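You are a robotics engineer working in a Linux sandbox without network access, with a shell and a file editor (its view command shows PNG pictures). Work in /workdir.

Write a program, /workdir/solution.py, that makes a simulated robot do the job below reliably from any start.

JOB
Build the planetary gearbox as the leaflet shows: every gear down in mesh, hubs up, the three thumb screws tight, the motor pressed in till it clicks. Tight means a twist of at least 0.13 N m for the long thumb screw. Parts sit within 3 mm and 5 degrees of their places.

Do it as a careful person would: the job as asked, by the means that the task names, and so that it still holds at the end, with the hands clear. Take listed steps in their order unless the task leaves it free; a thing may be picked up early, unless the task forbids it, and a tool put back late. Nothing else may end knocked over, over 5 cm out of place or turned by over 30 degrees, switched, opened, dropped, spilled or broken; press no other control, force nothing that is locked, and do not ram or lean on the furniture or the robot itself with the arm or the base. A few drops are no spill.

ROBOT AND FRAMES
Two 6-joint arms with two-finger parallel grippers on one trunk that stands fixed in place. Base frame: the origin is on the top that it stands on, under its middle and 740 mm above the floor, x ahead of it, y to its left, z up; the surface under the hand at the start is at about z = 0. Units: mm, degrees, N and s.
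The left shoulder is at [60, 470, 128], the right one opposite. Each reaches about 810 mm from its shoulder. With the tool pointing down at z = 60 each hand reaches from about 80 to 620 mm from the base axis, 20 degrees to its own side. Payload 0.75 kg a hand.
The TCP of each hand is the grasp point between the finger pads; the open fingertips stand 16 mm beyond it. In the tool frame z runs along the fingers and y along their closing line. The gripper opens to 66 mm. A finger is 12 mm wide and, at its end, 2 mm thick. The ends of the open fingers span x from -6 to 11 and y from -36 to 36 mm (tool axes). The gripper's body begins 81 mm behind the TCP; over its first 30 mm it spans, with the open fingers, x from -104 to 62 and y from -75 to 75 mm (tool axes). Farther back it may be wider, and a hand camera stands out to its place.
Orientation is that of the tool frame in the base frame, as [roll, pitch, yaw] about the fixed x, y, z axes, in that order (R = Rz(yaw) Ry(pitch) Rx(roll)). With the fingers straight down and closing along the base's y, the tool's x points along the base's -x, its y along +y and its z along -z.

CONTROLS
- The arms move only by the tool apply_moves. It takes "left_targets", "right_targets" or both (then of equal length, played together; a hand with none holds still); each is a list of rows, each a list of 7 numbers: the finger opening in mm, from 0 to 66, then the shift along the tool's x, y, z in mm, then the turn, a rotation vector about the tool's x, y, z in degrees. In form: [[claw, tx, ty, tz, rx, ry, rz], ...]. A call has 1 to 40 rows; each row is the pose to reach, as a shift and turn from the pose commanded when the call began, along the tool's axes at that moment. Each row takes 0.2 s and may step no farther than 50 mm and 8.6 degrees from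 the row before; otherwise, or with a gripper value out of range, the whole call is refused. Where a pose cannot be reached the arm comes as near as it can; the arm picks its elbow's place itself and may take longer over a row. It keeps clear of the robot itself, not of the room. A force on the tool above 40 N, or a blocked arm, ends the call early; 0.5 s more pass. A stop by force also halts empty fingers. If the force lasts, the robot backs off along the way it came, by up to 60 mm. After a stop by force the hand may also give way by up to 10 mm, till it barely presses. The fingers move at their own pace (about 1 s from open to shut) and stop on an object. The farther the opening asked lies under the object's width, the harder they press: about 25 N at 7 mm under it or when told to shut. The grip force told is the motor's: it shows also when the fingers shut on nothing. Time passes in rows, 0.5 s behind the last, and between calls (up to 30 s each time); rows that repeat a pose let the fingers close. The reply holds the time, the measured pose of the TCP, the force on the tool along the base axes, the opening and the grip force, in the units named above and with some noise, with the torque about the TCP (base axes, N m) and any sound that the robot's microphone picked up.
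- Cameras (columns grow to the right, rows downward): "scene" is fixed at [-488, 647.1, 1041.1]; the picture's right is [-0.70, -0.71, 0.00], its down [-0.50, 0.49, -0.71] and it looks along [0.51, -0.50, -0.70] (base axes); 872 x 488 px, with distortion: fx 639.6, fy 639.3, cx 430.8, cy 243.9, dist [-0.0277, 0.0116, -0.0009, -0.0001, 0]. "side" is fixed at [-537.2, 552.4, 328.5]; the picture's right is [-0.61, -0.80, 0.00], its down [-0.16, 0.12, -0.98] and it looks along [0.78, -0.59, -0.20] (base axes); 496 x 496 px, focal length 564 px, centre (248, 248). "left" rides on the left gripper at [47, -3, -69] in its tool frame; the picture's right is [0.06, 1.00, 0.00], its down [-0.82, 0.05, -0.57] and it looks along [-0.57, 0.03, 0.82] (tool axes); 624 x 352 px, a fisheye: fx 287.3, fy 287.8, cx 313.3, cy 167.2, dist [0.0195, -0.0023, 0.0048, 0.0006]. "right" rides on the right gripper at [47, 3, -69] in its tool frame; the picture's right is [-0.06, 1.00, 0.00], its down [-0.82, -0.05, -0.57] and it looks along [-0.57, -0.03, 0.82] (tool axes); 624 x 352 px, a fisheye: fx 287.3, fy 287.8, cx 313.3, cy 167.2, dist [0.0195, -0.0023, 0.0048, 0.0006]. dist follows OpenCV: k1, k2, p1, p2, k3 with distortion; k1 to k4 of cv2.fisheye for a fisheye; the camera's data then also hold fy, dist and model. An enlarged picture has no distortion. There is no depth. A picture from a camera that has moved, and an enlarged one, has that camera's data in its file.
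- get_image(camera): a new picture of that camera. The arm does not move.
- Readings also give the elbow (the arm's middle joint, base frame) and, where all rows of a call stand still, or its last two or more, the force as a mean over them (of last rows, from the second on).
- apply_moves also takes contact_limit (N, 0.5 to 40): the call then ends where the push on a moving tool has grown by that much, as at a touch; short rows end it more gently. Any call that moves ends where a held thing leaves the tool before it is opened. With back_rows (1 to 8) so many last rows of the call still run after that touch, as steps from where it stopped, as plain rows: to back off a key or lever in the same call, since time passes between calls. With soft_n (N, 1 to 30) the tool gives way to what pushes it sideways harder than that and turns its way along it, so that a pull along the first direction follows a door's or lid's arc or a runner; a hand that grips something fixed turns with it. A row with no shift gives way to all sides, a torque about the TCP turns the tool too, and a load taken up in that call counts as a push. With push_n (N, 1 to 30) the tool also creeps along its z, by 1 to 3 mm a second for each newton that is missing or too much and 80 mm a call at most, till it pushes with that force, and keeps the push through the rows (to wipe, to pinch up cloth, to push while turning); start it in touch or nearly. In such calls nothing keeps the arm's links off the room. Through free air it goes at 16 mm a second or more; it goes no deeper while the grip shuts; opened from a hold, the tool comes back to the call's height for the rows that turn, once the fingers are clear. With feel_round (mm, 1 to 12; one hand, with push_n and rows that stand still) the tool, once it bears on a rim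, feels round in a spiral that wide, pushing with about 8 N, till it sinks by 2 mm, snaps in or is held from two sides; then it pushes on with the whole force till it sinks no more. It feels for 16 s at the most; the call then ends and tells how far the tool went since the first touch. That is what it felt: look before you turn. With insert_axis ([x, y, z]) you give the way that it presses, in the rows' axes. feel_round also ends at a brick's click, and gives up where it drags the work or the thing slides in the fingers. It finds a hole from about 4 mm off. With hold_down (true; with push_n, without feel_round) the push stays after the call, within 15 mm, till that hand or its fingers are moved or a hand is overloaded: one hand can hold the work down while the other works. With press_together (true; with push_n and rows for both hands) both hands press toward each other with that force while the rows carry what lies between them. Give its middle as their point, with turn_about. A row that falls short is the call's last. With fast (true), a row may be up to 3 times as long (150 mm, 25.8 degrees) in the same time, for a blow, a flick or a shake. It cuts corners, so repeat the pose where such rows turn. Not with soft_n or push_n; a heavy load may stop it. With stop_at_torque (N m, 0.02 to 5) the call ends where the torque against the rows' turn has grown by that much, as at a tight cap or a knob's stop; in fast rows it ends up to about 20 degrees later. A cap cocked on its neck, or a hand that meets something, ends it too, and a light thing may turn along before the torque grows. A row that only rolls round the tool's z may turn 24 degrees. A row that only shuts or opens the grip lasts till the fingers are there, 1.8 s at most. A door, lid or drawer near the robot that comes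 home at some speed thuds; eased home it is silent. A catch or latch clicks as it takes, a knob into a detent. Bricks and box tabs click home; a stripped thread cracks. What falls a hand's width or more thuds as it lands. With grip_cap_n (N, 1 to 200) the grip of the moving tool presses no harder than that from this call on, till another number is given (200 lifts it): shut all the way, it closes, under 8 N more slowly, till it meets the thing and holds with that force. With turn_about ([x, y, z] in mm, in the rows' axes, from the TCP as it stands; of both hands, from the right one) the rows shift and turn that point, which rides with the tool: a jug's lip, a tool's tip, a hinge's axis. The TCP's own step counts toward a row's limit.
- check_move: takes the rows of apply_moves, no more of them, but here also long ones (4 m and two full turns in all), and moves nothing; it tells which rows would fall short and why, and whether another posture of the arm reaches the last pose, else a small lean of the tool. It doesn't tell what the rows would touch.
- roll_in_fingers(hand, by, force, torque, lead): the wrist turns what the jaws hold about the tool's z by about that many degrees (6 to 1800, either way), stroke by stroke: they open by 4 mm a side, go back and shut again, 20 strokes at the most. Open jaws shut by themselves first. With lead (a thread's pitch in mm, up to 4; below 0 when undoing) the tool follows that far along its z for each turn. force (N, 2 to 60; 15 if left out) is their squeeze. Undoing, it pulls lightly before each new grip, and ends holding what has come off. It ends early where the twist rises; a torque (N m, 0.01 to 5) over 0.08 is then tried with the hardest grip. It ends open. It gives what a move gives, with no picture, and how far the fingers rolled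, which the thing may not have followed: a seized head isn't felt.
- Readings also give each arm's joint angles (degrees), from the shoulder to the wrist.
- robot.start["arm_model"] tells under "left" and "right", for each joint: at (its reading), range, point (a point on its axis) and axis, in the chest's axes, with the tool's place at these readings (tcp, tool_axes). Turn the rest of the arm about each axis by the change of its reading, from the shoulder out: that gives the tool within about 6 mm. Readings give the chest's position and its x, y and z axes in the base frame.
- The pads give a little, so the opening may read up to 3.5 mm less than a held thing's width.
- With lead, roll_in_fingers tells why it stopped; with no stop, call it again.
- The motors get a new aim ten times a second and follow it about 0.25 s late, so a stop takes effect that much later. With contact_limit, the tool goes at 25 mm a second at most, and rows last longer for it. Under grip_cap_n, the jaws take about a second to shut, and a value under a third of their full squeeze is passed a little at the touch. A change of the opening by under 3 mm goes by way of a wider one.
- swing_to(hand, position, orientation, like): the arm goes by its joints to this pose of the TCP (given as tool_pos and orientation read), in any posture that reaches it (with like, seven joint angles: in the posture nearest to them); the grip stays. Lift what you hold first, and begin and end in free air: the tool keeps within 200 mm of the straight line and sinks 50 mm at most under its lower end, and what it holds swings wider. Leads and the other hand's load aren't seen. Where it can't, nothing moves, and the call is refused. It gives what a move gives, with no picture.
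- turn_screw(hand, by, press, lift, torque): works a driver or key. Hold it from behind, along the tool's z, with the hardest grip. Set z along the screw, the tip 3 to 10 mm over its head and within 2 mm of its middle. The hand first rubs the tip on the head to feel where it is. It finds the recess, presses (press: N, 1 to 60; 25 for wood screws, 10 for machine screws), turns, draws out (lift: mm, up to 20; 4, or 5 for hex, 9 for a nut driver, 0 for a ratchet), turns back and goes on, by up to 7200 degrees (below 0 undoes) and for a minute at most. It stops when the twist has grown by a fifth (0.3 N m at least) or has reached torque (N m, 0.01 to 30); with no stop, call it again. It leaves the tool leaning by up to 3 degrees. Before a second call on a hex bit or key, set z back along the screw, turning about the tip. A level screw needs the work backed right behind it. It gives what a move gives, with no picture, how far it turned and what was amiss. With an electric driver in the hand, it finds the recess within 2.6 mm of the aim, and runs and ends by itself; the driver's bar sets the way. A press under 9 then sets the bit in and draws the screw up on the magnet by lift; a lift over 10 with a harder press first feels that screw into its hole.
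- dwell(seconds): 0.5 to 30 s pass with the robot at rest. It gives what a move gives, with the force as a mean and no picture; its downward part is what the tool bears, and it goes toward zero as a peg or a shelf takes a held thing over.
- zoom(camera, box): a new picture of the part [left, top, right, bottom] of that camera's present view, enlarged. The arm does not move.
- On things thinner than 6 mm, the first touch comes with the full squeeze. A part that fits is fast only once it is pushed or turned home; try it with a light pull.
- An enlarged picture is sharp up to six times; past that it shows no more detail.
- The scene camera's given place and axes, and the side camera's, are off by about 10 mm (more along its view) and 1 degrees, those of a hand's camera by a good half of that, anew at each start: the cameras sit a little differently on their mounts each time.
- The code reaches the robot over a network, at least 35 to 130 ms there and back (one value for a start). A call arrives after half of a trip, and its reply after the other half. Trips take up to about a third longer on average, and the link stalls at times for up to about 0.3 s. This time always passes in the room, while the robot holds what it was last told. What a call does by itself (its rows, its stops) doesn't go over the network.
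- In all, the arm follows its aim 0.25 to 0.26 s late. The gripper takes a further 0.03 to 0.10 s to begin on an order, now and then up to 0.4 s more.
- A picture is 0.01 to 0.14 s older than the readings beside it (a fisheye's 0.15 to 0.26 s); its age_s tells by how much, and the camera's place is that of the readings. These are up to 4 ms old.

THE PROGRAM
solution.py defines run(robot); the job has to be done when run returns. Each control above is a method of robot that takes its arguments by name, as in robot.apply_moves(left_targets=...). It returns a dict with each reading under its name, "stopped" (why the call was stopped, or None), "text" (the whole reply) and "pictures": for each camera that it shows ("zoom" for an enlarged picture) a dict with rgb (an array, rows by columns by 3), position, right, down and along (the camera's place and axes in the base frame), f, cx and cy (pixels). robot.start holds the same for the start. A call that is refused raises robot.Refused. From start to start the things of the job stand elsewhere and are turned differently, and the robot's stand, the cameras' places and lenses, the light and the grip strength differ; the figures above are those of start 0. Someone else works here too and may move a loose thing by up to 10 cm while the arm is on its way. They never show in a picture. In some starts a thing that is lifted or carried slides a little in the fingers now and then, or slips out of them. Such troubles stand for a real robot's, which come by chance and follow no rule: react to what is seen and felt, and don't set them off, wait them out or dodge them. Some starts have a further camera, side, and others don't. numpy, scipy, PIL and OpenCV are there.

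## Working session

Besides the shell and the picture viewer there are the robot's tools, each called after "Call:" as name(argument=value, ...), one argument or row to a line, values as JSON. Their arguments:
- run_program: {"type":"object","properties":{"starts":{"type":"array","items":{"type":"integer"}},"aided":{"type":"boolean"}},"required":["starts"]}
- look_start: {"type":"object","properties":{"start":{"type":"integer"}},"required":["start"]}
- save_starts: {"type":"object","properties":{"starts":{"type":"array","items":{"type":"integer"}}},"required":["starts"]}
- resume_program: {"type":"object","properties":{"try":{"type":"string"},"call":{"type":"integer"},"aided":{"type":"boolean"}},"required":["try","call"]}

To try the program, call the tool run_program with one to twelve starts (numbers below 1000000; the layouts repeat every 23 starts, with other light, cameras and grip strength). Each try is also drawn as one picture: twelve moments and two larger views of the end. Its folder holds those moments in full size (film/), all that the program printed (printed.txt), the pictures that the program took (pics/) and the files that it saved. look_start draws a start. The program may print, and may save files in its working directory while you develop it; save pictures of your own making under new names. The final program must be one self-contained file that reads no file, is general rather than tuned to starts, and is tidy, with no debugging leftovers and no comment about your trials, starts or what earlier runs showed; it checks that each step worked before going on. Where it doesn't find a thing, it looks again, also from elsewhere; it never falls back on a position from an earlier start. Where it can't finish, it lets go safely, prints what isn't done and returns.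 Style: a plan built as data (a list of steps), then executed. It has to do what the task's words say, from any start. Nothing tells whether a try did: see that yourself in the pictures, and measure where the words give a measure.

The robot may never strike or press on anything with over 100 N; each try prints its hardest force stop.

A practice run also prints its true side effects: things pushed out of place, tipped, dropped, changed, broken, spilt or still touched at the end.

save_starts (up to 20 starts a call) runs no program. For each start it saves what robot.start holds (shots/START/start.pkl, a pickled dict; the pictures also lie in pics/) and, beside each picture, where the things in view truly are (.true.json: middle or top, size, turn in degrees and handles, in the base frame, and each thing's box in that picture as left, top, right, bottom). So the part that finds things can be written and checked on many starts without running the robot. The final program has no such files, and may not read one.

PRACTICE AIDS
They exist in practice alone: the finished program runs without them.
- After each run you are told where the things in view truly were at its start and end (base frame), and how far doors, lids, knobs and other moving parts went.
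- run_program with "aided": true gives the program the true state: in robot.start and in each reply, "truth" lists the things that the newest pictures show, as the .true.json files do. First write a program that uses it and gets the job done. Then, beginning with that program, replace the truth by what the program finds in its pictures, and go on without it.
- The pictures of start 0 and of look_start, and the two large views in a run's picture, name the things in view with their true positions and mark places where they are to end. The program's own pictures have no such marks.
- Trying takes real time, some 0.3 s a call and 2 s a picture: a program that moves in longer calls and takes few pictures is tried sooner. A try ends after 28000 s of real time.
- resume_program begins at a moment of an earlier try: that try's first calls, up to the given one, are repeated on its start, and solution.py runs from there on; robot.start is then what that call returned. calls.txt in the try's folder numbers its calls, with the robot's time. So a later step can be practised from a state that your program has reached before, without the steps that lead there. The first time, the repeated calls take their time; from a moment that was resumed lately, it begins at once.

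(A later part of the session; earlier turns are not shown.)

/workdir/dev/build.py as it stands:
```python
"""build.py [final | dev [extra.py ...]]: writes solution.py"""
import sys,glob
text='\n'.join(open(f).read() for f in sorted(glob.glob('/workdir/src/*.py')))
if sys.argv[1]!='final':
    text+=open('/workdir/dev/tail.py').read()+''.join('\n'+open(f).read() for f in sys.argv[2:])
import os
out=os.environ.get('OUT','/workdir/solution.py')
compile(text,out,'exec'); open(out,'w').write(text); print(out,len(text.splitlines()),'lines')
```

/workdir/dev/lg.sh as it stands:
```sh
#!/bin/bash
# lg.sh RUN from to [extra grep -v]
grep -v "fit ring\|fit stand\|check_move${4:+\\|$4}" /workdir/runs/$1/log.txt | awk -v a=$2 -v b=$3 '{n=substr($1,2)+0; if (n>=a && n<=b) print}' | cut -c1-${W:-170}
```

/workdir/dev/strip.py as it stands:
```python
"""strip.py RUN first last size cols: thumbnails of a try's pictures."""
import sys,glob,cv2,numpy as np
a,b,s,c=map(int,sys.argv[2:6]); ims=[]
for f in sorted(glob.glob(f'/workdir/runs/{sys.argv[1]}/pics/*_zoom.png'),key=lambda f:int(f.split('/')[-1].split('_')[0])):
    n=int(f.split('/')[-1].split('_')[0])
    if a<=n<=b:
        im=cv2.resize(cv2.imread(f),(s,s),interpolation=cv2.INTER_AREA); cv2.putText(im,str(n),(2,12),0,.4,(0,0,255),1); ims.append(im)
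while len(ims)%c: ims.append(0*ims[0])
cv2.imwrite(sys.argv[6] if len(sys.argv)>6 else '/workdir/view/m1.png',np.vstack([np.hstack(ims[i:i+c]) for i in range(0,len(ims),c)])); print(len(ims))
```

```bash
cd /workdir; for s in 68 65; do echo == $s; bash dev/lg.sh 034_start$s 48 90 | grep "travel\|screw" | cut -c1-150; done; python3 dev/strip.py 034_start65 66 95 420 4
```

```text
== 68
[49 110s]       fit thumb screw: 0.20 n234 paint 0.7 d [-4.5  -0.86  7.1 ] [-0.02  0.01  7.25] chi 1.4 f503 0.1s
[50 119s]   travel right to [ 190. -310.  195.] yaw 0 miss [0.54 0.38 0.93]
[52 119s]       fit thumb screw: 0.13 n193 paint 0.2 d [-1.06 -3.06 -8.09] [ 0.22 -0.07 36.68] chi 1.8 f503 0.2s
[53 124s]   travel right to [  70. -335.  195.] yaw 40 miss [-0.69  0.02 -0.66]
[57 124s]       fit thumb screw: 0.36 n173 paint 0.8 d [ 2.14 -0.4  -1.68] [ 0.25 -0.31 -2.12] chi 1.0 f503 0.2s
[58 124s]       fit thumb screw: 0.40 n283 paint 1.0 d [0.36 0.18 0.24] [-0.16 -0.08 -0.61] chi 0.4 f1639 0.3s
[58 124s]   admit thumb screw missing 2 [ 133.68 -358.99    7.56] yaw -2.7 tilt [ 0.1  -0.38] tilt 0 span [  8.1 114.6]
[58 124s]       fit thumb screw: 0.27 n166 paint 1.0 d [ 0.39  0.04 -2.05] [ 0.31  0.04 -3.28] chi 0.6 f503 0.2s
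[59 124s]       fit thumb screw: 0.59 n176 paint 1.0 d [ 0.35 -0.39  2.17] [-0.49 -0.12  0.39] chi 0.9 f1630 0.3s
[59 124s]   admit thumb screw missing 1 [  70.85 -356.29    9.09] yaw -2.9 tilt [-0.18 -0.06] tilt 0 span [  9.7 116.1]
[59 124s]       fit thumb screw: 0.39 n153 paint 1.0 d [-1.32  1.37  0.7 ] [ 1.02 -0.55  9.72] chi 1.9 f503 0.2s
[60 124s]       fit thumb screw: 0.42 n307 paint 1.0 d [ 0.12 -1.29 -2.83] [-0.91 -0.25  0.48] chi 1.6 f1618 0.3s
[60 124s]   admit thumb screw missing 0 [  10.11 -352.76    6.9 ] yaw 10.2 tilt [ 0.05 -0.86] tilt 1 span [  7.5 114. ]
[61 133s]   travel right to [  70. -190.  195.] yaw 0 miss [ 0.39 -2.06 -0.7 ]
[66 141s]   travel right to [ 200. -320.  205.] yaw 0 miss [ 2.16 -0.88 -0.2 ]
== 65
[50 114s]       fit thumb screw: 0.21 n225 paint 0.4 d [-1.3   1.17 -0.49] [ 0.04  0.07 -2.13] chi 0.9 f503 0.1s
[50 114s]       fit thumb screw: 0.17 n228 paint 0.6 d [ 13.2    7.54 -16.46] [-0.06  0.17  9.58] chi 4.6 f503 0.2s
[51 123s]   travel right to [ 190. -310.  195.] yaw 0 miss [ 0.26 -0.42  1.02]
[53 123s]       fit thumb screw: 0.14 n183 paint 0.1 d [ 2.58 -1.21 -0.85] [-0.38  0.11 35.52] chi 1.6 f503 0.2s
[54 128s]   travel right to [  70. -335.  195.] yaw 40 miss [ 0.63 -0.27  2.3 ]
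[58 128s]       fit thumb screw: 0.37 n152 paint 0.9 d [1.51 0.54 0.23] [ 0.42 -0.56 -1.51] chi 1.3 f503 0.2s
[59 128s]       fit thumb screw: 0.39 n262 paint 1.0 d [-0.39  0.13  0.26] [-0.22  0.31 -0.72] chi 0.6 f1639 0.2s
[59 128s]   admit thumb screw missing 3 [  78.67 -140.87    9.86] yaw -17.3 tilt [-0.34 -0.3 ] tilt 0 span [ 10.4 116.9]
[59 128s]       fit thumb screw: 0.28 n166 paint 1.0 d [-0.02 -0.27 -0.54] [ 0.13 -0.31 -2.7 ] chi 0.5 f503 0.2s
[60 128s]       fit thumb screw: 0.58 n198 paint 1.0 d [-0.49  0.42  2.56] [-0.11  0.36  0.2 ] chi 0.7 f1630 0.3s
[60 128s]   admit thumb screw missing 2 [  79.28 -357.53   10.89] yaw -2.5 tilt [-0.01  0.04] tilt 0 span [ 11.5 117.9]
[61 136s]   travel right to [  70. -190.  195.] yaw 0 miss [ 0.17 -1.25 -0.73]
[66 145s]   travel right to [  70. -330.  195.] yaw 40 miss [0.59 0.66 0.88]
[68 147s]   travel right to [  70. -335.  195.] yaw 40 miss [-0.34  0.65  0.19]
[70 150s]   travel right to [  42. -326.  195.] yaw 40 miss [-0.47 -1.2  -0.04]
[71 150s]       fit thumb screw: 0.32 n168 paint 1.0 d [-0.06  0.29 -0.23] [ 0.11 -0.15 10.61] chi 0.3 f503 0.2s
[72 150s]       fit thumb screw: 0.52 n219 paint 0.8 d [0.23 0.24 1.83] [ 0.06  0.09 -0.33] chi 0.4 f1624 0.3s
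[72 150s]   admit thumb screw missing 1 [  17.29 -354.47   10.58] yaw 10.3 tilt [ 0.15 -0.07] tilt 0 span [ 11.2 117.6]
[73 154s]   travel right to [  30. -260.  195.] yaw 0 miss [-1.48 -1.73 -1.38]
[74 154s]       fit thumb screw: 0.38 n157 paint 1.0 d [ 5.05 -5.6   1.44] [0.2  0.79 9.24] chi 3.6 f503 0.3s
[75 154s]       fit thumb screw: 0.32 n262 paint 1.0 d [ 2.26 -0.89 -1.2 ] [-0.   -0.66  1.03] chi 1.2 f1419 0.3s
[75 154s]   admit thumb screw missing 1 [  17.29 -354.47   10.58] yaw 10.3 tilt [ 0.15 -0.07] tilt 0 span [ 11.2 117.6]
[76 159s]   travel right to [ 150. -360.  195.] yaw 0 miss [-0.49 -1.23  0.45]
[77 159s]       fit thumb screw: 0.41 n145 paint 0.3 d [-0.52 -1.53  3.77] [-0.88  0.6  10.2 ] chi 1.9 f503 0.2s
[78 159s]       fit thumb screw: 0.73 n153 paint 1.0 d [-0.95 -1.32 -1.14] [-0.77  0.53  0.19] chi 1.6 f1632 0.2s
[78 159s]   admit thumb screw missing 0 [ 140.16 -363.12   11.67] yaw 10.4 tilt [-1.56  1.19] tilt 2 span [ 12.2 118.9]
[79 162s]   travel right to [ 200. -320.  205.] yaw 0 miss [-0.57 -1.15 -0.55]
20
```

View /workdir/view/m1.png

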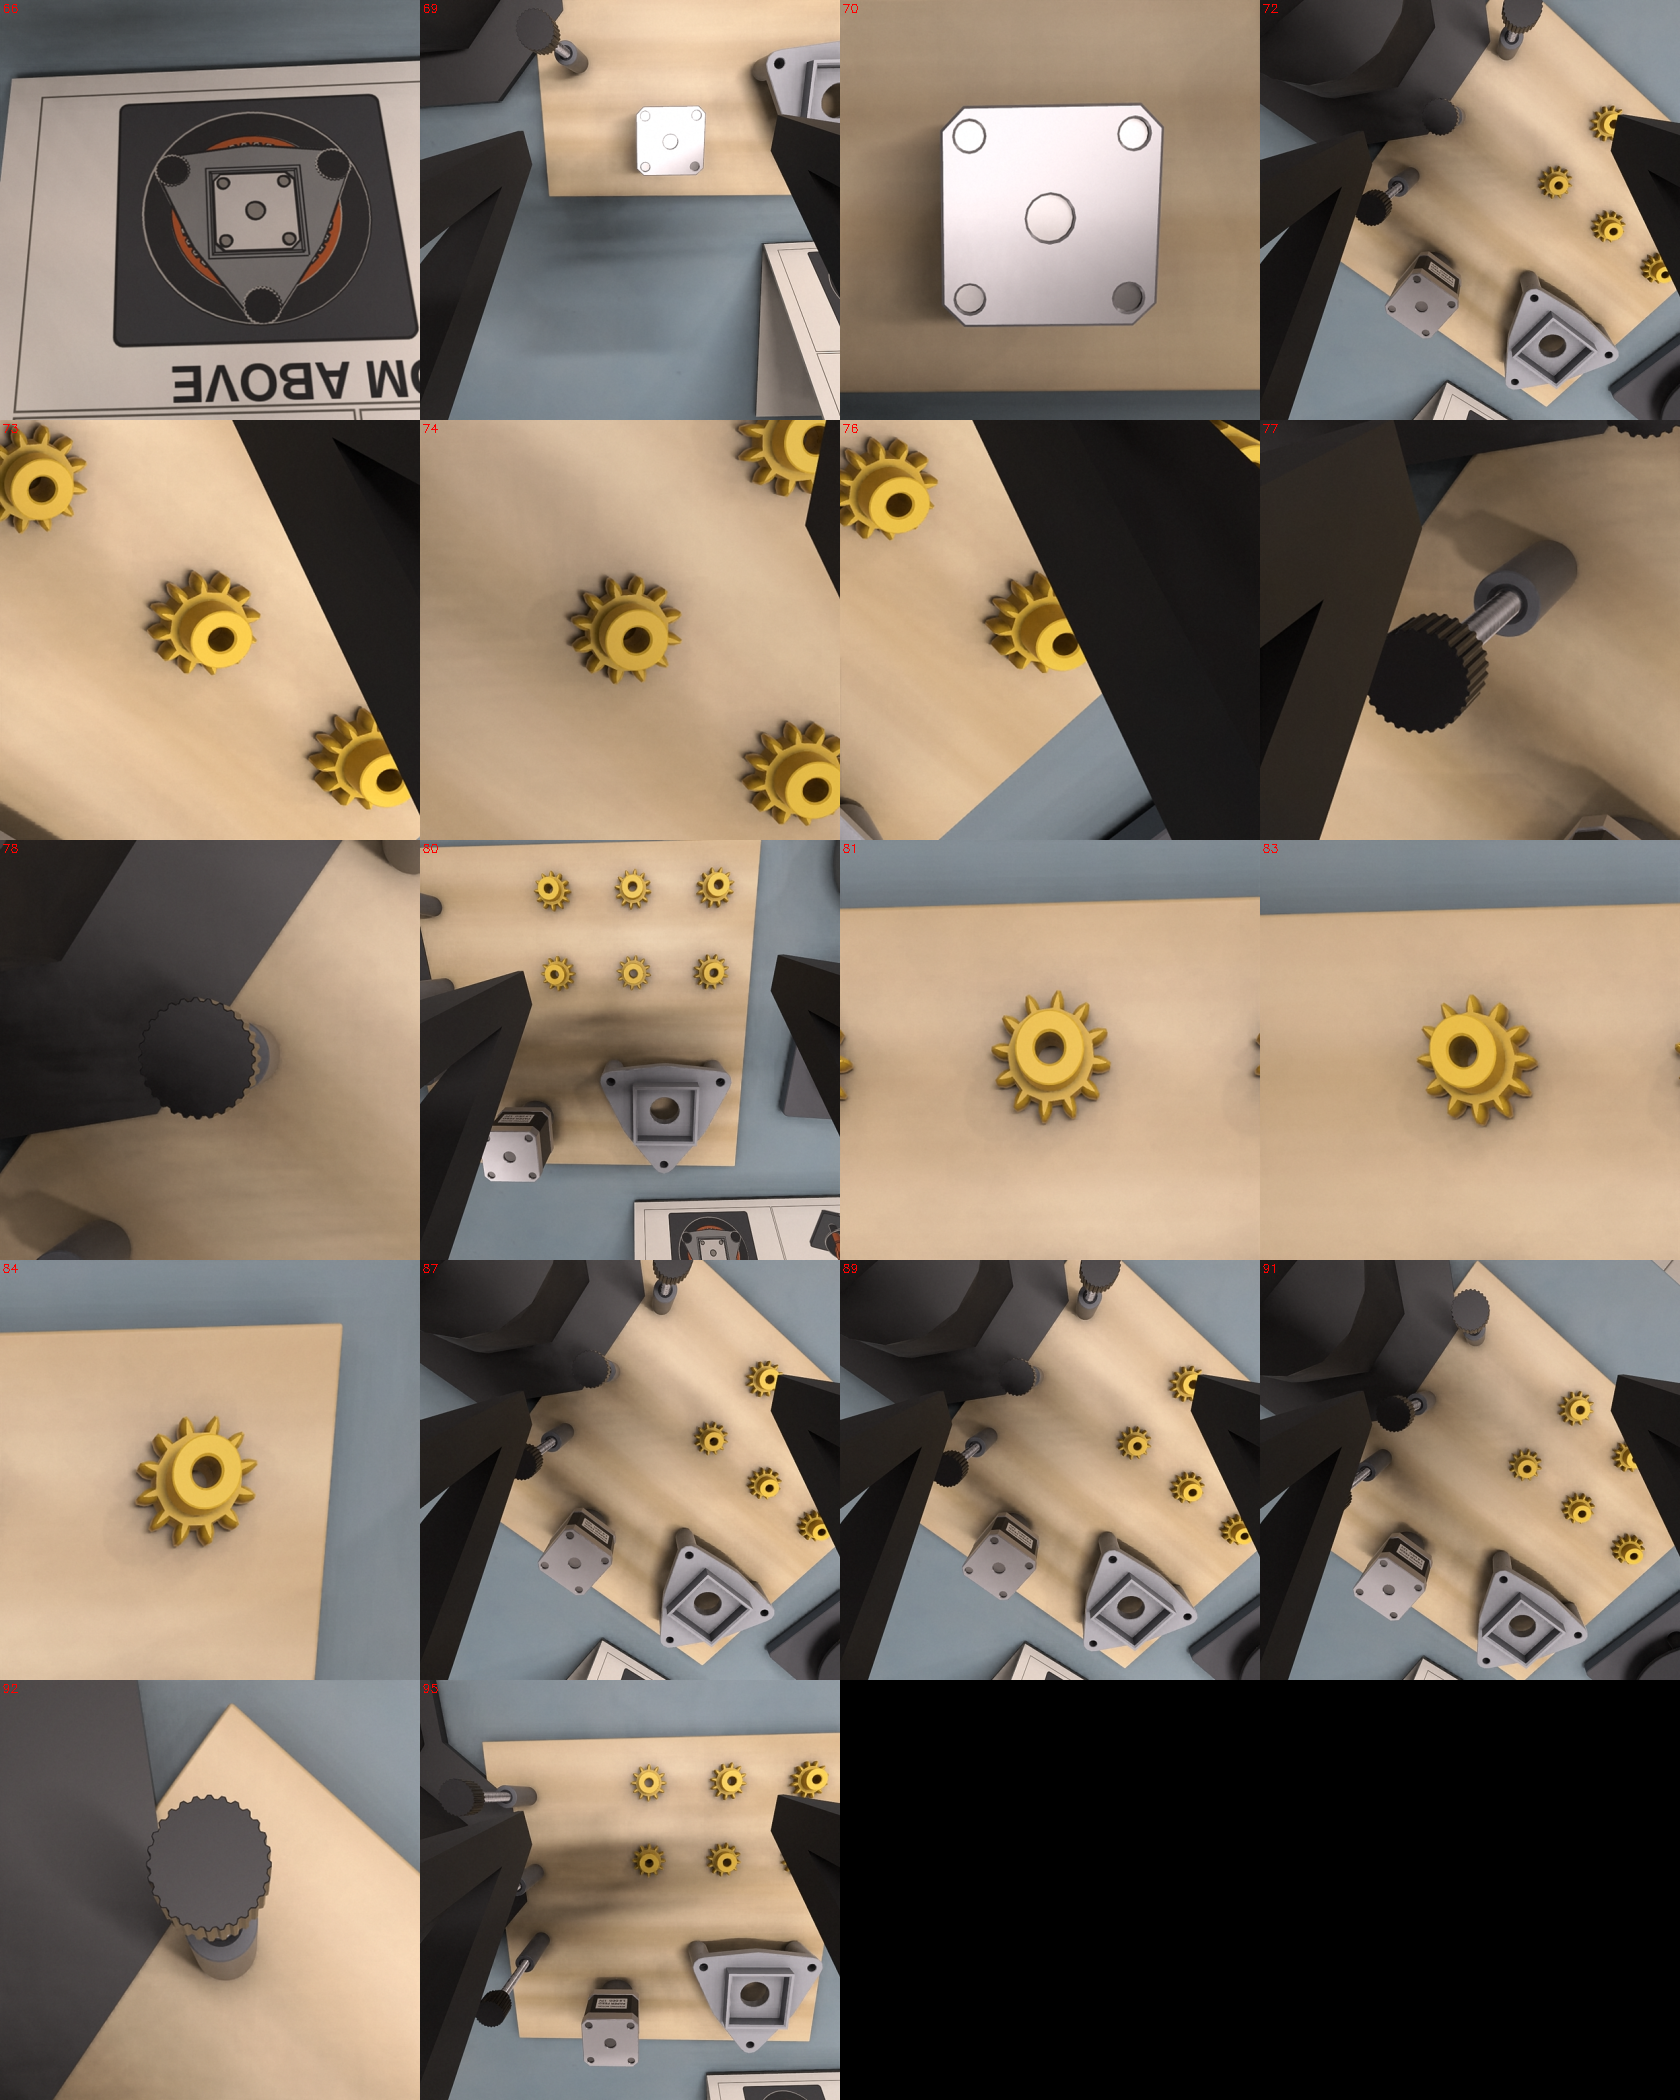

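```bash
cd /workdir; python3 dev/build.py final; diff /tmp/solution_033.py solution.py; awk 'length>120' solution.py | wc -l; grep -n "#" solution.py | grep -v "# ----" | cut -c1-150; grep -n "print(" solution.py; rm -rf /tmp/src_bak_0600; cp -r src /tmp/src_bak_0600; md5sum solution.py
```

```text
/workdir/solution.py 2049 lines
882,887d881
<     def assume(self, frame, node, T, covariance):
<         """Takes in that the node lies at that pose in the frame."""
<         now, prior, information = self.between(frame, node)[0], self.doubt(frame, node), inv(covariance)
<         best = now @ twist(prior @ np.linalg.solve(prior + covariance, untwist(inv(now) @ T)))
<         self.learn(frame, node, Fit(best, information, 1.0, 0), 1e-12 * np.eye(6))
< 
1284c1278,1279
< VANTAGES = ((170, 150), (190, 310), (70, 335), (70, 190), (150, 360), (30, 260), (110, 100), (270, 230), (270, 60))
---
> VANTAGES = ((170, 150), (190, 310), (70, 335), (70, 190),
>             (42, 326), (150, 360), (30, 260), (110, 100), (270, 230), (270, 60))
0
233:BITE = 3.5          # how far the fingertips reach past the point that they hold
234:BOARD = 9.0         # the height of the boards that the parts lie on
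469:    z: float                    # of the fingertips over the foot, when they point down
492:    level: float                # of the outline, over the foot
495:    sure: float                 # the least score of a fit by which it counts as found
496:    holds: tuple = ()           # the usual one first
497:    leans: tuple = (0, 10, -10, 20)     # of a hand that can put it into its seat, the usual one first
498:    below: float = 0.0          # how far it reaches under its origin
499:    rests: float = 8.0          # the usual height of its origin over the table
500:    holder: tuple = ()          # the radius, foot and top of the tube or peg that keeps it upright
501:    lies: float = 0.0           # its tilt where it lies without that
502:    least: float = 0.33         # the score that is enough where it is expected
1048:    ELBOW_ROOM = {"left": 220.0, "right": 130.0}    # a wall stands behind the right arm
1312:    # seeing
1530:    # getting about
1587:    # getting to know the robot and the table
1659:    gates: tuple        # how high over its seat the part is when it meets each thing that guides it
1661:    mesh: int = 0       # how far a gear must be turned for each degree that its carrier stands turned
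1662:    slack: float = 1.5  # how high over its seat it may be let go
1666:TIGHT = 0.13        # N m
1667:RUN_DOWN = -4.1     # a thumb screw's height over its seat once its collar bears on the lid
1668:HOME = 1.3          # the most that the motor seems to stand over its seat once it has clicked
1674:    # seats
1697:    # picking up
1782:    # putting in
1854:    # the thumb screws
1905:    # the motor
1931:    # troubles
2045:        print("The gearbox is built.")
2047:        print(f"Stopped: {trouble}.")
2048:        print("Not done:", "; ".join(title for title, _, _ in steps))
b87a40ae00c73c7d23ea1f60e87af05c  solution.py
```

Call:
run_program(
  starts=[69,70,71,72,73,74,75,76,77,78,79,80],
)

```text
start 69: the program ran to its end; ended at 1304 s after 706 calls; force stops 0; side effects: none; picture: runs/035_start69/film.png
truly, at the start (base frame, mm): gearbox stand middle [195.0, -3.0, 20.0], turned -95.0 degrees; wide ball bearing middle [75.0, 140.0, 13.0], turned -90.0 degrees; blue planet carrier middle [95.0, 330.0, 33.0], turned -90.0 degrees; green planet carrier middle [95.0, 230.0, 29.0], turned -90.0 degrees; orange ring gear middle [230.0, 308.0, 23.0], turned -90.0 degrees; yellow planet gear middle [123.0, -144.0, 18.0], turned -94.0 degrees; yellow planet gear middle [119.0, -204.0, 18.0], turned -87.0 degrees; yellow planet gear middle [115.0, -264.0, 18.0], turned -80.0 degrees; orange ring gear middle [230.0, 172.0, 23.0], turned -90.0 degrees; yellow planet gear middle [63.0, -140.0, 18.0], turned -94.0 degrees; yellow planet gear middle [59.0, -200.0, 18.0], turned -87.0 degrees; yellow planet gear middle [55.0, -260.0, 18.0], turned -81.0 degrees; red sun gear middle [137.0, 140.0, 24.0], turned -90.0 degrees; grey gearbox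 lid middle [234.0, -188.0, 32.0], turned -94.0 degrees; long thumb screw middle [180.0, -363.0, 63.0], turned -94.0 degrees; long thumb screw middle [118.0, -359.0, 63.0], turned -94.0 degrees
truly, at the end (base frame, mm): gearbox stand middle [194.0, -3.0, 20.0], turned -96.0 degrees; wide ball bearing middle [194.0, -3.0, 40.0], turned -82.0 degrees; blue planet carrier middle [194.0, -4.0, 42.0], turned -38.0 degrees; green planet carrier middle [195.0, -3.0, 71.0], turned -45.0 degrees; orange ring gear middle [201.0, -4.0, 70.0], turned -96.0 degrees; yellow planet gear middle [186.0, 19.0, 59.0], turned -92.0 degrees; yellow planet gear middle [218.0, -7.0, 59.0], turned -91.0 degrees; yellow planet gear middle [178.0, -20.0, 84.0], turned -83.0 degrees; orange ring gear middle [201.0, -4.0, 45.0], turned -96.0 degrees; yellow planet gear middle [180.0, -22.0, 59.0], turned -94.0 degrees; yellow planet gear middle [188.0, 19.0, 84.0], turned -109.0 degrees; yellow planet gear middle [218.0, -9.0, 84.0], turned -109.0 degrees; red sun gear middle [195.0, -3.0, 91.0], turned -99.0 degrees; grey gearbox lid middle [204.0, -4.0, 103.0], turned -96.0 degrees; long thumb screw middle [242.0, -9.0, 79.0], turned -54.0 degrees; long thumb screw middle [175.0, 41.0, 79.0], turned -59.0 degrees
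The gearbox is built.

start 70: the program ran to its end; ended at 1402 s after 762 calls; force stops 1, the hardest at 44 N; side effects: none; picture: runs/035_start70/film.png
truly, at the start (base frame, mm): gearbox stand middle [164.0, 3.0, 20.0], turned -99.0 degrees; wide ball bearing middle [75.0, 140.0, 13.0], turned -90.0 degrees; blue planet carrier middle [95.0, 330.0, 33.0], turned -90.0 degrees; green planet carrier middle [95.0, 230.0, 29.0], turned -90.0 degrees; orange ring gear middle [230.0, 308.0, 23.0], turned -90.0 degrees; yellow planet gear middle [123.0, -132.0, 18.0], turned -90.0 degrees; yellow planet gear middle [123.0, -192.0, 18.0], turned -83.0 degrees; yellow planet gear middle [123.0, -252.0, 18.0], turned -76.0 degrees; orange ring gear middle [230.0, 172.0, 23.0], turned -90.0 degrees; yellow planet gear middle [63.0, -132.0, 18.0], turned -90.0 degrees; yellow planet gear middle [63.0, -192.0, 18.0], turned -83.0 degrees; yellow planet gear middle [63.0, -252.0, 18.0], turned -76.0 degrees; red sun gear middle [137.0, 140.0, 24.0], turned -90.0 degrees; grey gearbox lid middle [237.0, -168.0, 32.0], turned -90.0 degrees; long thumb screw middle [195.0, -348.0, 63.0], turned -90.0 degrees; long thumb screw middle [133.0, -348.0, 63.0], turned -90.0 degrees
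truly, at the end (base frame, mm): gearbox stand middle [163.0, 1.0, 20.0], turned -99.0 degrees; wide ball bearing middle [163.0, 1.0, 40.0], turned -83.0 degrees; blue planet carrier middle [163.0, 1.0, 42.0], turned -39.0 degrees; green planet carrier middle [163.0, 1.0, 71.0], turned -160.0 degrees; orange ring gear middle [170.0, 0.0, 70.0], turned -99.0 degrees; yellow planet gear middle [187.0, -3.0, 59.0], turned -69.0 degrees; yellow planet gear middle [148.0, -17.0, 84.0], turned -70.0 degrees; orange ring gear middle [170.0, 0.0, 45.0], turned -99.0 degrees; yellow planet gear middle [148.0, -18.0, 59.0], turned -99.0 degrees; yellow planet gear middle [155.0, 23.0, 84.0], turned -67.0 degrees; yellow planet gear middle [187.0, -3.0, 84.0], turned -66.0 degrees; red sun gear middle [163.0, 1.0, 91.0], turned -73.0 degrees; grey gearbox lid middle [173.0, 0.0, 103.0], turned -99.0 degrees; long thumb screw middle [146.0, 46.0, 79.0], turned -40.0 degrees; long thumb screw middle [211.0, -7.0, 79.0], turned -51.0 degrees; long thumb screw middle [133.0, -36.0, 79.0], turned -70.0 degrees
The gearbox is built.

start 71: the program ran to its end; ended at 1409 s after 730 calls; force stops 0; side effects: none; picture: runs/035_start71/film.png
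truly, at the start (base frame, mm): gearbox stand middle [227.0, -7.0, 20.0], turned -95.0 degrees; wide ball bearing middle [75.0, 140.0, 13.0], turned -90.0 degrees; blue planet carrier middle [95.0, 330.0, 33.0], turned -90.0 degrees; green planet carrier middle [95.0, 230.0, 29.0], turned -90.0 degrees; orange ring gear middle [230.0, 308.0, 23.0], turned -90.0 degrees; yellow planet gear middle [132.0, -152.0, 18.0], turned -89.0 degrees; yellow planet gear middle [133.0, -211.0, 18.0], turned -83.0 degrees; yellow planet gear middle [134.0, -271.0, 18.0], turned -75.0 degrees; orange ring gear middle [230.0, 172.0, 23.0], turned -90.0 degrees; yellow planet gear middle [71.0, -154.0, 18.0], turned -89.0 degrees; yellow planet gear middle [74.0, -211.0, 18.0], turned -82.0 degrees; yellow planet gear middle [75.0, -271.0, 18.0], turned -76.0 degrees; red sun gear middle [137.0, 140.0, 24.0], turned -90.0 degrees; grey gearbox lid middle [249.0, -184.0, 32.0], turned -90.0 degrees; long thumb screw middle [209.0, -362.0, 63.0], turned -91.0 degrees; long thumb screw middle [147.0, -361.0, 63.0], turned -93.0 degrees
truly, at the end (base frame, mm): gearbox stand middle [225.0, -8.0, 20.0], turned -95.0 degrees; wide ball bearing middle [225.0, -9.0, 40.0], turned -80.0 degrees; blue planet carrier middle [225.0, -9.0, 42.0], turned -36.0 degrees; green planet carrier middle [225.0, -9.0, 71.0], turned -33.0 degrees; orange ring gear middle [232.0, -9.0, 70.0], turned -95.0 degrees; yellow planet gear middle [215.0, 13.0, 59.0], turned -95.0 degrees; yellow planet gear middle [249.0, -11.0, 59.0], turned -95.0 degrees; yellow planet gear middle [212.0, -28.0, 84.0], turned -98.0 degrees; orange ring gear middle [232.0, -9.0, 45.0], turned -95.0 degrees; yellow planet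 gear middle [212.0, -28.0, 59.0], turned -96.0 degrees; yellow planet gear middle [214.0, 13.0, 84.0], turned -66.0 degrees; yellow planet gear middle [249.0, -10.0, 84.0], turned -97.0 degrees; red sun gear middle [225.0, -8.0, 91.0], turned -90.0 degrees; grey gearbox lid middle [235.0, -9.0, 103.0], turned -95.0 degrees; long thumb screw middle [273.0, -12.0, 79.0], turned -46.0 degrees; long thumb screw middle [205.0, 35.0, 79.0], turned -47.0 degrees
The gearbox is built.

start 72: the program ran to its end; ended at 1205 s after 662 calls; force stops 0; side effects: none; picture: runs/035_start72/film.png
truly, at the start (base frame, mm): gearbox stand middle [145.0, 4.0, 20.0], turned -89.0 degrees; wide ball bearing middle [25.0, 140.0, 13.0], turned -90.0 degrees; blue planet carrier middle [45.0, 330.0, 33.0], turned -90.0 degrees; green planet carrier middle [45.0, 230.0, 29.0], turned -90.0 degrees; orange ring gear middle [180.0, 308.0, 23.0], turned -90.0 degrees; yellow planet gear middle [67.0, -140.0, 18.0], turned -87.0 degrees; yellow planet gear middle [70.0, -199.0, 18.0], turned -81.0 degrees; yellow planet gear middle [72.0, -259.0, 18.0], turned -74.0 degrees; orange ring gear middle [180.0, 172.0, 23.0], turned -90.0 degrees; yellow planet gear middle [7.0, -143.0, 18.0], turned -88.0 degrees; yellow planet gear middle [10.0, -202.0, 18.0], turned -80.0 degrees; yellow planet gear middle [12.0, -262.0, 18.0], turned -74.0 degrees; red sun gear middle [87.0, 140.0, 24.0], turned -90.0 degrees; grey gearbox lid middle [182.0, -170.0, 32.0], turned -88.0 degrees; long thumb screw middle [148.0, -351.0, 63.0], turned -87.0 degrees; long thumb screw middle [86.0, -354.0, 63.0], turned -88.0 degrees
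truly, at the end (base frame, mm): gearbox stand middle [145.0, 4.0, 20.0], turned -89.0 degrees; wide ball bearing middle [145.0, 5.0, 40.0], turned -87.0 degrees; blue planet carrier middle [145.0, 5.0, 42.0], turned -30.0 degrees; green planet carrier middle [144.0, 4.0, 71.0], turned -28.0 degrees; orange ring gear middle [151.0, 5.0, 70.0], turned -90.0 degrees; yellow planet gear middle [132.0, 25.0, 59.0], turned -90.0 degrees; yellow planet gear middle [168.0, 5.0, 59.0], turned -89.0 degrees; yellow planet gear middle [133.0, -17.0, 84.0], turned -92.0 degrees; orange ring gear middle [152.0, 5.0, 45.0], turned -89.0 degrees; yellow planet gear middle [133.0, -16.0, 59.0], turned -89.0 degrees; yellow planet gear middle [132.0, 25.0, 84.0], turned -65.0 degrees; yellow planet gear middle [168.0, 5.0, 84.0], turned -92.0 degrees; red sun gear middle [145.0, 5.0, 91.0], turned -82.0 degrees; grey gearbox lid middle [154.0, 5.0, 103.0], turned -90.0 degrees; long thumb screw middle [193.0, 5.0, 79.0], turned -43.0 degrees; long thumb screw middle [120.0, 46.0, 79.0], turned -44.0 degrees
The gearbox is built.

start 73: the program ran to its end; ended at 1184 s after 651 calls; force stops 0; side effects: none; picture: runs/035_start73/film.png
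truly, at the start (base frame, mm): gearbox stand middle [160.0, 0.0, 20.0], turned -92.0 degrees; wide ball bearing middle [75.0, 140.0, 13.0], turned -90.0 degrees; blue planet carrier middle [95.0, 330.0, 33.0], turned -90.0 degrees; green planet carrier middle [95.0, 230.0, 29.0], turned -90.0 degrees; orange ring gear middle [230.0, 308.0, 23.0], turned -90.0 degrees; yellow planet gear middle [128.0, -151.0, 18.0], turned -89.0 degrees; yellow planet gear middle [129.0, -211.0, 18.0], turned -82.0 degrees; yellow planet gear middle [132.0, -269.0, 18.0], turned -75.0 degrees; orange ring gear middle [230.0, 172.0, 23.0], turned -90.0 degrees; yellow planet gear middle [67.0, -153.0, 18.0], turned -88.0 degrees; yellow planet gear middle [69.0, -213.0, 18.0], turned -81.0 degrees; yellow planet gear middle [71.0, -271.0, 18.0], turned -75.0 degrees; red sun gear middle [137.0, 140.0, 24.0], turned -90.0 degrees; grey gearbox lid middle [244.0, -183.0, 32.0], turned -89.0 degrees; long thumb screw middle [207.0, -363.0, 63.0], turned -89.0 degrees; long thumb screw middle [145.0, -362.0, 63.0], turned -91.0 degrees
truly, at the end (base frame, mm): gearbox stand middle [163.0, -4.0, 20.0], turned -96.0 degrees; wide ball bearing middle [163.0, -4.0, 40.0], turned -97.0 degrees; blue planet carrier middle [163.0, -4.0, 42.0], turned -40.0 degrees; green planet carrier middle [163.0, -4.0, 71.0], turned -50.0 degrees; orange ring gear middle [170.0, -5.0, 70.0], turned -96.0 degrees; yellow planet gear middle [155.0, 18.0, 59.0], turned -88.0 degrees; yellow planet gear middle [187.0, -8.0, 59.0], turned -88.0 degrees; yellow planet gear middle [145.0, -19.0, 84.0], turned -126.0 degrees; orange ring gear middle [170.0, -5.0, 45.0], turned -96.0 degrees; yellow planet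 gear middle [148.0, -23.0, 59.0], turned -90.0 degrees; yellow planet gear middle [159.0, 19.0, 84.0], turned -97.0 degrees; yellow planet gear middle [186.0, -12.0, 84.0], turned -128.0 degrees; red sun gear middle [163.0, -4.0, 91.0], turned -93.0 degrees; grey gearbox lid middle [173.0, -5.0, 103.0], turned -96.0 degrees; long thumb screw middle [143.0, 40.0, 79.0], turned -53.0 degrees; long thumb screw middle [211.0, -9.0, 79.0], turned -64.0 degrees
The gearbox is built.

start 74: the program ran to its end; ended at 1300 s after 687 calls; force stops 0; side effects: none; picture: runs/035_start74/film.png
truly, at the start (base frame, mm): gearbox stand middle [145.0, 3.0, 20.0], turned -81.0 degrees; wide ball bearing middle [25.0, 140.0, 13.0], turned -90.0 degrees; blue planet carrier middle [45.0, 330.0, 33.0], turned -90.0 degrees; green planet carrier middle [45.0, 230.0, 29.0], turned -90.0 degrees; orange ring gear middle [180.0, 308.0, 23.0], turned -90.0 degrees; yellow planet gear middle [73.0, -132.0, 18.0], turned -90.0 degrees; yellow planet gear middle [73.0, -192.0, 18.0], turned -83.0 degrees; yellow planet gear middle [73.0, -252.0, 18.0], turned -76.0 degrees; orange ring gear middle [180.0, 172.0, 23.0], turned -90.0 degrees; yellow planet gear middle [13.0, -132.0, 18.0], turned -90.0 degrees; yellow planet gear middle [13.0, -192.0, 18.0], turned -83.0 degrees; yellow planet gear middle [13.0, -252.0, 18.0], turned -76.0 degrees; red sun gear middle [87.0, 140.0, 24.0], turned -90.0 degrees; grey gearbox lid middle [187.0, -168.0, 32.0], turned -90.0 degrees; long thumb screw middle [145.0, -348.0, 63.0], turned -90.0 degrees; long thumb screw middle [83.0, -348.0, 63.0], turned -90.0 degrees
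truly, at the end (base frame, mm): gearbox stand middle [146.0, 3.0, 20.0], turned -81.0 degrees; wide ball bearing middle [146.0, 3.0, 40.0], turned -81.0 degrees; blue planet carrier middle [146.0, 3.0, 42.0], turned -22.0 degrees; green planet carrier middle [146.0, 3.0, 71.0], turned -142.0 degrees; orange ring gear middle [152.0, 5.0, 70.0], turned -81.0 degrees; yellow planet gear middle [131.0, 22.0, 59.0], turned -79.0 degrees; yellow planet gear middle [169.0, 6.0, 59.0], turned -78.0 degrees; yellow planet gear middle [131.0, 21.0, 84.0], turned -79.0 degrees; orange ring gear middle [152.0, 5.0, 45.0], turned -81.0 degrees; yellow planet gear middle [137.0, -19.0, 59.0], turned -111.0 degrees; yellow planet gear middle [169.0, 6.0, 84.0], turned -77.0 degrees; yellow planet gear middle [137.0, -19.0, 84.0], turned -81.0 degrees; red sun gear middle [146.0, 3.0, 91.0], turned -85.0 degrees; grey gearbox lid middle [155.0, 5.0, 103.0], turned -81.0 degrees; long thumb screw middle [193.0, 11.0, 79.0], turned -31.0 degrees; long thumb screw middle [115.0, 41.0, 79.0], turned -51.0 degrees
The gearbox is built.

start 75: the program ran to its end; ended at 1185 s after 660 calls; force stops 0; side effects: none; picture: runs/035_start75/film.png
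truly, at the start (base frame, mm): gearbox stand middle [174.0, -2.0, 20.0], turned -80.0 degrees; wide ball bearing middle [75.0, 140.0, 13.0], turned -90.0 degrees; blue planet carrier middle [95.0, 330.0, 33.0], turned -90.0 degrees; green planet carrier middle [95.0, 230.0, 29.0], turned -90.0 degrees; orange ring gear middle [230.0, 308.0, 23.0], turned -90.0 degrees; yellow planet gear middle [128.0, -134.0, 18.0], turned -92.0 degrees; yellow planet gear middle [126.0, -194.0, 18.0], turned -85.0 degrees; yellow planet gear middle [124.0, -254.0, 18.0], turned -78.0 degrees; orange ring gear middle [230.0, 172.0, 23.0], turned -90.0 degrees; yellow planet gear middle [68.0, -132.0, 18.0], turned -92.0 degrees; yellow planet gear middle [66.0, -192.0, 18.0], turned -85.0 degrees; yellow planet gear middle [64.0, -252.0, 18.0], turned -78.0 degrees; red sun gear middle [137.0, 140.0, 24.0], turned -90.0 degrees; grey gearbox lid middle [240.0, -174.0, 32.0], turned -92.0 degrees; long thumb screw middle [192.0, -353.0, 63.0], turned -92.0 degrees; long thumb screw middle [130.0, -351.0, 63.0], turned -92.0 degrees
truly, at the end (base frame, mm): gearbox stand middle [173.0, -1.0, 20.0], turned -81.0 degrees; wide ball bearing middle [173.0, -1.0, 40.0], turned -80.0 degrees; blue planet carrier middle [174.0, -1.0, 42.0], turned -22.0 degrees; green planet carrier middle [174.0, -1.0, 71.0], turned -30.0 degrees; orange ring gear middle [180.0, 0.0, 70.0], turned -81.0 degrees; yellow planet gear middle [159.0, 18.0, 59.0], turned -108.0 degrees; yellow planet gear middle [197.0, 2.0, 59.0], turned -76.0 degrees; yellow planet gear middle [162.0, -22.0, 84.0], turned -93.0 degrees; orange ring gear middle [180.0, 0.0, 45.0], turned -81.0 degrees; yellow planet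 gear middle [164.0, -23.0, 59.0], turned -108.0 degrees; yellow planet gear middle [162.0, 19.0, 84.0], turned -64.0 degrees; yellow planet gear middle [198.0, -1.0, 84.0], turned -90.0 degrees; red sun gear middle [174.0, -1.0, 91.0], turned -88.0 degrees; grey gearbox lid middle [183.0, 1.0, 103.0], turned -81.0 degrees; long thumb screw middle [143.0, 36.0, 79.0], turned -52.0 degrees; long thumb screw middle [221.0, 7.0, 79.0], turned -36.0 degrees
The gearbox is built.

start 76: the program ran to its end; ended at 1209 s after 685 calls; force stops 0; side effects: none; picture: runs/035_start76/film.png
truly, at the start (base frame, mm): gearbox stand middle [133.0, -7.0, 20.0], turned -88.0 degrees; wide ball bearing middle [25.0, 140.0, 13.0], turned -90.0 degrees; blue planet carrier middle [45.0, 330.0, 33.0], turned -90.0 degrees; green planet carrier middle [45.0, 230.0, 29.0], turned -90.0 degrees; orange ring gear middle [180.0, 308.0, 23.0], turned -90.0 degrees; yellow planet gear middle [75.0, -129.0, 18.0], turned -91.0 degrees; yellow planet gear middle [74.0, -189.0, 18.0], turned -84.0 degrees; yellow planet gear middle [73.0, -249.0, 18.0], turned -77.0 degrees; orange ring gear middle [180.0, 172.0, 23.0], turned -90.0 degrees; yellow planet gear middle [15.0, -127.0, 18.0], turned -91.0 degrees; yellow planet gear middle [14.0, -187.0, 18.0], turned -84.0 degrees; yellow planet gear middle [13.0, -247.0, 18.0], turned -77.0 degrees; red sun gear middle [87.0, 140.0, 24.0], turned -90.0 degrees; grey gearbox lid middle [188.0, -167.0, 32.0], turned -91.0 degrees; long thumb screw middle [142.0, -346.0, 63.0], turned -91.0 degrees; long thumb screw middle [80.0, -345.0, 63.0], turned -91.0 degrees
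truly, at the end (base frame, mm): gearbox stand middle [133.0, -10.0, 20.0], turned -90.0 degrees; wide ball bearing middle [133.0, -10.0, 40.0], turned -89.0 degrees; blue planet carrier middle [133.0, -10.0, 42.0], turned -36.0 degrees; green planet carrier middle [133.0, -10.0, 71.0], turned -141.0 degrees; orange ring gear middle [140.0, -10.0, 70.0], turned -90.0 degrees; yellow planet gear middle [123.0, 12.0, 59.0], turned -80.0 degrees; yellow planet gear middle [157.0, -12.0, 59.0], turned -79.0 degrees; yellow planet gear middle [119.0, 9.0, 84.0], turned -47.0 degrees; orange ring gear middle [140.0, -10.0, 45.0], turned -90.0 degrees; yellow planet gear middle [119.0, -29.0, 59.0], turned -108.0 degrees; yellow planet gear middle [157.0, -6.0, 84.0], turned -77.0 degrees; yellow planet gear middle [125.0, -32.0, 84.0], turned -77.0 degrees; red sun gear middle [133.0, -10.0, 91.0], turned -87.0 degrees; grey gearbox lid middle [143.0, -10.0, 103.0], turned -90.0 degrees; long thumb screw middle [181.0, -10.0, 79.0], turned -51.0 degrees; long thumb screw middle [110.0, 32.0, 79.0], turned -79.0 degrees
The gearbox is built.

start 77: the program ran to its end; ended at 1164 s after 640 calls; force stops 0; side effects: none; picture: runs/035_start77/film.png
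truly, at the start (base frame, mm): gearbox stand middle [170.0, -5.0, 20.0], turned -95.0 degrees; wide ball bearing middle [75.0, 140.0, 13.0], turned -90.0 degrees; blue planet carrier middle [95.0, 330.0, 33.0], turned -90.0 degrees; green planet carrier middle [95.0, 230.0, 29.0], turned -90.0 degrees; orange ring gear middle [230.0, 308.0, 23.0], turned -90.0 degrees; yellow planet gear middle [123.0, -132.0, 18.0], turned -90.0 degrees; yellow planet gear middle [123.0, -192.0, 18.0], turned -83.0 degrees; yellow planet gear middle [123.0, -252.0, 18.0], turned -76.0 degrees; orange ring gear middle [230.0, 172.0, 23.0], turned -90.0 degrees; yellow planet gear middle [63.0, -132.0, 18.0], turned -90.0 degrees; yellow planet gear middle [63.0, -192.0, 18.0], turned -83.0 degrees; yellow planet gear middle [63.0, -252.0, 18.0], turned -76.0 degrees; red sun gear middle [137.0, 140.0, 24.0], turned -90.0 degrees; grey gearbox lid middle [237.0, -168.0, 32.0], turned -90.0 degrees; long thumb screw middle [195.0, -348.0, 63.0], turned -90.0 degrees; long thumb screw middle [133.0, -348.0, 63.0], turned -90.0 degrees
truly, at the end (base frame, mm): gearbox stand middle [170.0, -6.0, 20.0], turned -96.0 degrees; wide ball bearing middle [170.0, -6.0, 40.0], turned -81.0 degrees; blue planet carrier middle [170.0, -6.0, 42.0], turned -40.0 degrees; green planet carrier middle [170.0, -6.0, 71.0], turned -28.0 degrees; orange ring gear middle [176.0, -6.0, 70.0], turned -96.0 degrees; yellow planet gear middle [162.0, 16.0, 59.0], turned -85.0 degrees; yellow planet gear middle [193.0, -11.0, 59.0], turned -86.0 degrees; yellow planet gear middle [158.0, -27.0, 84.0], turned -82.0 degrees; orange ring gear middle [177.0, -7.0, 45.0], turned -96.0 degrees; yellow planet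 gear middle [154.0, -24.0, 59.0], turned -86.0 degrees; yellow planet gear middle [158.0, 14.0, 84.0], turned -80.0 degrees; yellow planet gear middle [194.0, -5.0, 84.0], turned -82.0 degrees; red sun gear middle [170.0, -6.0, 91.0], turned -98.0 degrees; grey gearbox lid middle [179.0, -7.0, 103.0], turned -96.0 degrees; long thumb screw middle [218.0, -11.0, 79.0], turned -57.0 degrees; long thumb screw middle [150.0, 38.0, 79.0], turned -77.0 degrees
The gearbox is built.

start 78: the program ran to its end; ended at 1094 s after 607 calls; force stops 0; side effects: none; picture: runs/035_start78/film.png
truly, at the start (base frame, mm): gearbox stand middle [136.0, -4.0, 20.0], turned -83.0 degrees; wide ball bearing middle [25.0, 140.0, 13.0], turned -90.0 degrees; blue planet carrier middle [45.0, 330.0, 33.0], turned -90.0 degrees; green planet carrier middle [45.0, 230.0, 29.0], turned -90.0 degrees; orange ring gear middle [180.0, 308.0, 23.0], turned -90.0 degrees; yellow planet gear middle [73.0, -132.0, 18.0], turned -90.0 degrees; yellow planet gear middle [73.0, -192.0, 18.0], turned -83.0 degrees; yellow planet gear middle [73.0, -252.0, 18.0], turned -76.0 degrees; orange ring gear middle [180.0, 172.0, 23.0], turned -90.0 degrees; yellow planet gear middle [13.0, -132.0, 18.0], turned -90.0 degrees; yellow planet gear middle [13.0, -192.0, 18.0], turned -83.0 degrees; yellow planet gear middle [13.0, -252.0, 18.0], turned -76.0 degrees; red sun gear middle [87.0, 140.0, 24.0], turned -90.0 degrees; grey gearbox lid middle [187.0, -168.0, 32.0], turned -90.0 degrees; long thumb screw middle [145.0, -348.0, 63.0], turned -90.0 degrees; long thumb screw middle [83.0, -348.0, 63.0], turned -90.0 degrees
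truly, at the end (base frame, mm): gearbox stand middle [135.0, -3.0, 20.0], turned -82.0 degrees; wide ball bearing middle [135.0, -4.0, 40.0], turned -82.0 degrees; blue planet carrier middle [135.0, -4.0, 42.0], turned -22.0 degrees; green planet carrier middle [135.0, -4.0, 71.0], turned -143.0 degrees; orange ring gear middle [142.0, -2.0, 70.0], turned -82.0 degrees; yellow planet gear middle [120.0, 15.0, 59.0], turned -82.0 degrees; yellow planet gear middle [159.0, -1.0, 59.0], turned -81.0 degrees; yellow planet gear middle [120.0, 15.0, 84.0], turned -81.0 degrees; orange ring gear middle [142.0, -2.0, 45.0], turned -82.0 degrees; yellow planet gear middle [126.0, -26.0, 59.0], turned -84.0 degrees; yellow planet gear middle [159.0, -1.0, 84.0], turned -80.0 degrees; yellow planet gear middle [126.0, -26.0, 84.0], turned -83.0 degrees; red sun gear middle [135.0, -4.0, 91.0], turned -84.0 degrees; grey gearbox lid middle [145.0, -2.0, 103.0], turned -82.0 degrees; long thumb screw middle [183.0, 3.0, 79.0], turned -98.0 degrees; long thumb screw middle [106.0, 35.0, 79.0], turned -50.0 degrees
The gearbox is built.

start 79: the program ran to its end; ended at 1195 s after 652 calls; force stops 0; side effects: none; picture: runs/035_start79/film.png
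truly, at the start (base frame, mm): gearbox stand middle [181.0, 2.0, 20.0], turned -83.0 degrees; wide ball bearing middle [25.0, 140.0, 13.0], turned -90.0 degrees; blue planet carrier middle [45.0, 330.0, 33.0], turned -90.0 degrees; green planet carrier middle [45.0, 230.0, 29.0], turned -90.0 degrees; orange ring gear middle [180.0, 308.0, 23.0], turned -90.0 degrees; yellow planet gear middle [73.0, -132.0, 18.0], turned -90.0 degrees; yellow planet gear middle [73.0, -192.0, 18.0], turned -83.0 degrees; yellow planet gear middle [73.0, -252.0, 18.0], turned -76.0 degrees; orange ring gear middle [180.0, 172.0, 23.0], turned -90.0 degrees; yellow planet gear middle [13.0, -132.0, 18.0], turned -90.0 degrees; yellow planet gear middle [13.0, -192.0, 18.0], turned -83.0 degrees; yellow planet gear middle [13.0, -252.0, 18.0], turned -76.0 degrees; red sun gear middle [87.0, 140.0, 24.0], turned -90.0 degrees; grey gearbox lid middle [187.0, -168.0, 32.0], turned -90.0 degrees; long thumb screw middle [145.0, -348.0, 63.0], turned -90.0 degrees; long thumb screw middle [83.0, -348.0, 63.0], turned -90.0 degrees
truly, at the end (base frame, mm): gearbox stand middle [181.0, 3.0, 20.0], turned -83.0 degrees; wide ball bearing middle [181.0, 3.0, 40.0], turned -83.0 degrees; blue planet carrier middle [180.0, 3.0, 42.0], turned -24.0 degrees; green planet carrier middle [180.0, 3.0, 71.0], turned -31.0 degrees; orange ring gear middle [187.0, 4.0, 70.0], turned -83.0 degrees; yellow planet gear middle [166.0, 22.0, 59.0], turned -80.0 degrees; yellow planet gear middle [204.0, 5.0, 59.0], turned -79.0 degrees; yellow planet gear middle [168.0, -18.0, 84.0], turned -68.0 degrees; orange ring gear middle [187.0, 4.0, 45.0], turned -83.0 degrees; yellow planet gear middle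 [170.0, -19.0, 59.0], turned -109.0 degrees; yellow planet gear middle [169.0, 24.0, 84.0], turned -67.0 degrees; yellow planet gear middle [204.0, 2.0, 84.0], turned -65.0 degrees; red sun gear middle [180.0, 3.0, 91.0], turned -86.0 degrees; grey gearbox lid middle [190.0, 5.0, 103.0], turned -83.0 degrees; long thumb screw middle [228.0, 9.0, 79.0], turned -72.0 degrees; long thumb screw middle [152.0, 41.0, 79.0], turned -73.0 degrees
The gearbox is built.

start 80: the program ran to its end; ended at 1120 s after 638 calls; force stops 0; side effects: none; picture: runs/035_start80/film.png
truly, at the start (base frame, mm): gearbox stand middle [157.0, 2.0, 20.0], turned -97.0 degrees; wide ball bearing middle [25.0, 140.0, 13.0], turned -90.0 degrees; blue planet carrier middle [45.0, 330.0, 33.0], turned -90.0 degrees; green planet carrier middle [45.0, 230.0, 29.0], turned -90.0 degrees; orange ring gear middle [180.0, 308.0, 23.0], turned -90.0 degrees; yellow planet gear middle [73.0, -132.0, 18.0], turned -90.0 degrees; yellow planet gear middle [73.0, -192.0, 18.0], turned -83.0 degrees; yellow planet gear middle [73.0, -252.0, 18.0], turned -76.0 degrees; orange ring gear middle [180.0, 172.0, 23.0], turned -90.0 degrees; yellow planet gear middle [13.0, -132.0, 18.0], turned -90.0 degrees; yellow planet gear middle [13.0, -192.0, 18.0], turned -83.0 degrees; yellow planet gear middle [13.0, -252.0, 18.0], turned -76.0 degrees; red sun gear middle [87.0, 140.0, 24.0], turned -90.0 degrees; grey gearbox lid middle [187.0, -168.0, 32.0], turned -90.0 degrees; long thumb screw middle [145.0, -348.0, 63.0], turned -90.0 degrees; long thumb screw middle [83.0, -348.0, 63.0], turned -90.0 degrees
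truly, at the end (base frame, mm): gearbox stand middle [158.0, 1.0, 20.0], turned -97.0 degrees; wide ball bearing middle [158.0, 1.0, 40.0], turned -80.0 degrees; blue planet carrier middle [158.0, 1.0, 42.0], turned -31.0 degrees; green planet carrier middle [157.0, 1.0, 71.0], turned -46.0 degrees; orange ring gear middle [164.0, 1.0, 70.0], turned -97.0 degrees; yellow planet gear middle [146.0, 22.0, 59.0], turned -108.0 degrees; yellow planet gear middle [181.0, 0.0, 59.0], turned -76.0 degrees; yellow planet gear middle [140.0, -15.0, 84.0], turned -80.0 degrees; orange ring gear middle [164.0, 1.0, 45.0], turned -97.0 degrees; yellow planet gear middle [145.0, -19.0, 59.0], turned -108.0 degrees; yellow planet gear middle [152.0, 24.0, 84.0], turned -79.0 degrees; yellow planet gear middle [180.0, -5.0, 84.0], turned -77.0 degrees; red sun gear middle [157.0, 2.0, 91.0], turned -74.0 degrees; grey gearbox lid middle [167.0, 1.0, 103.0], turned -97.0 degrees; long thumb screw middle [205.0, -4.0, 79.0], turned -90.0 degrees; long thumb screw middle [139.0, 45.0, 79.0], turned -54.0 degrees
The gearbox is built.
```

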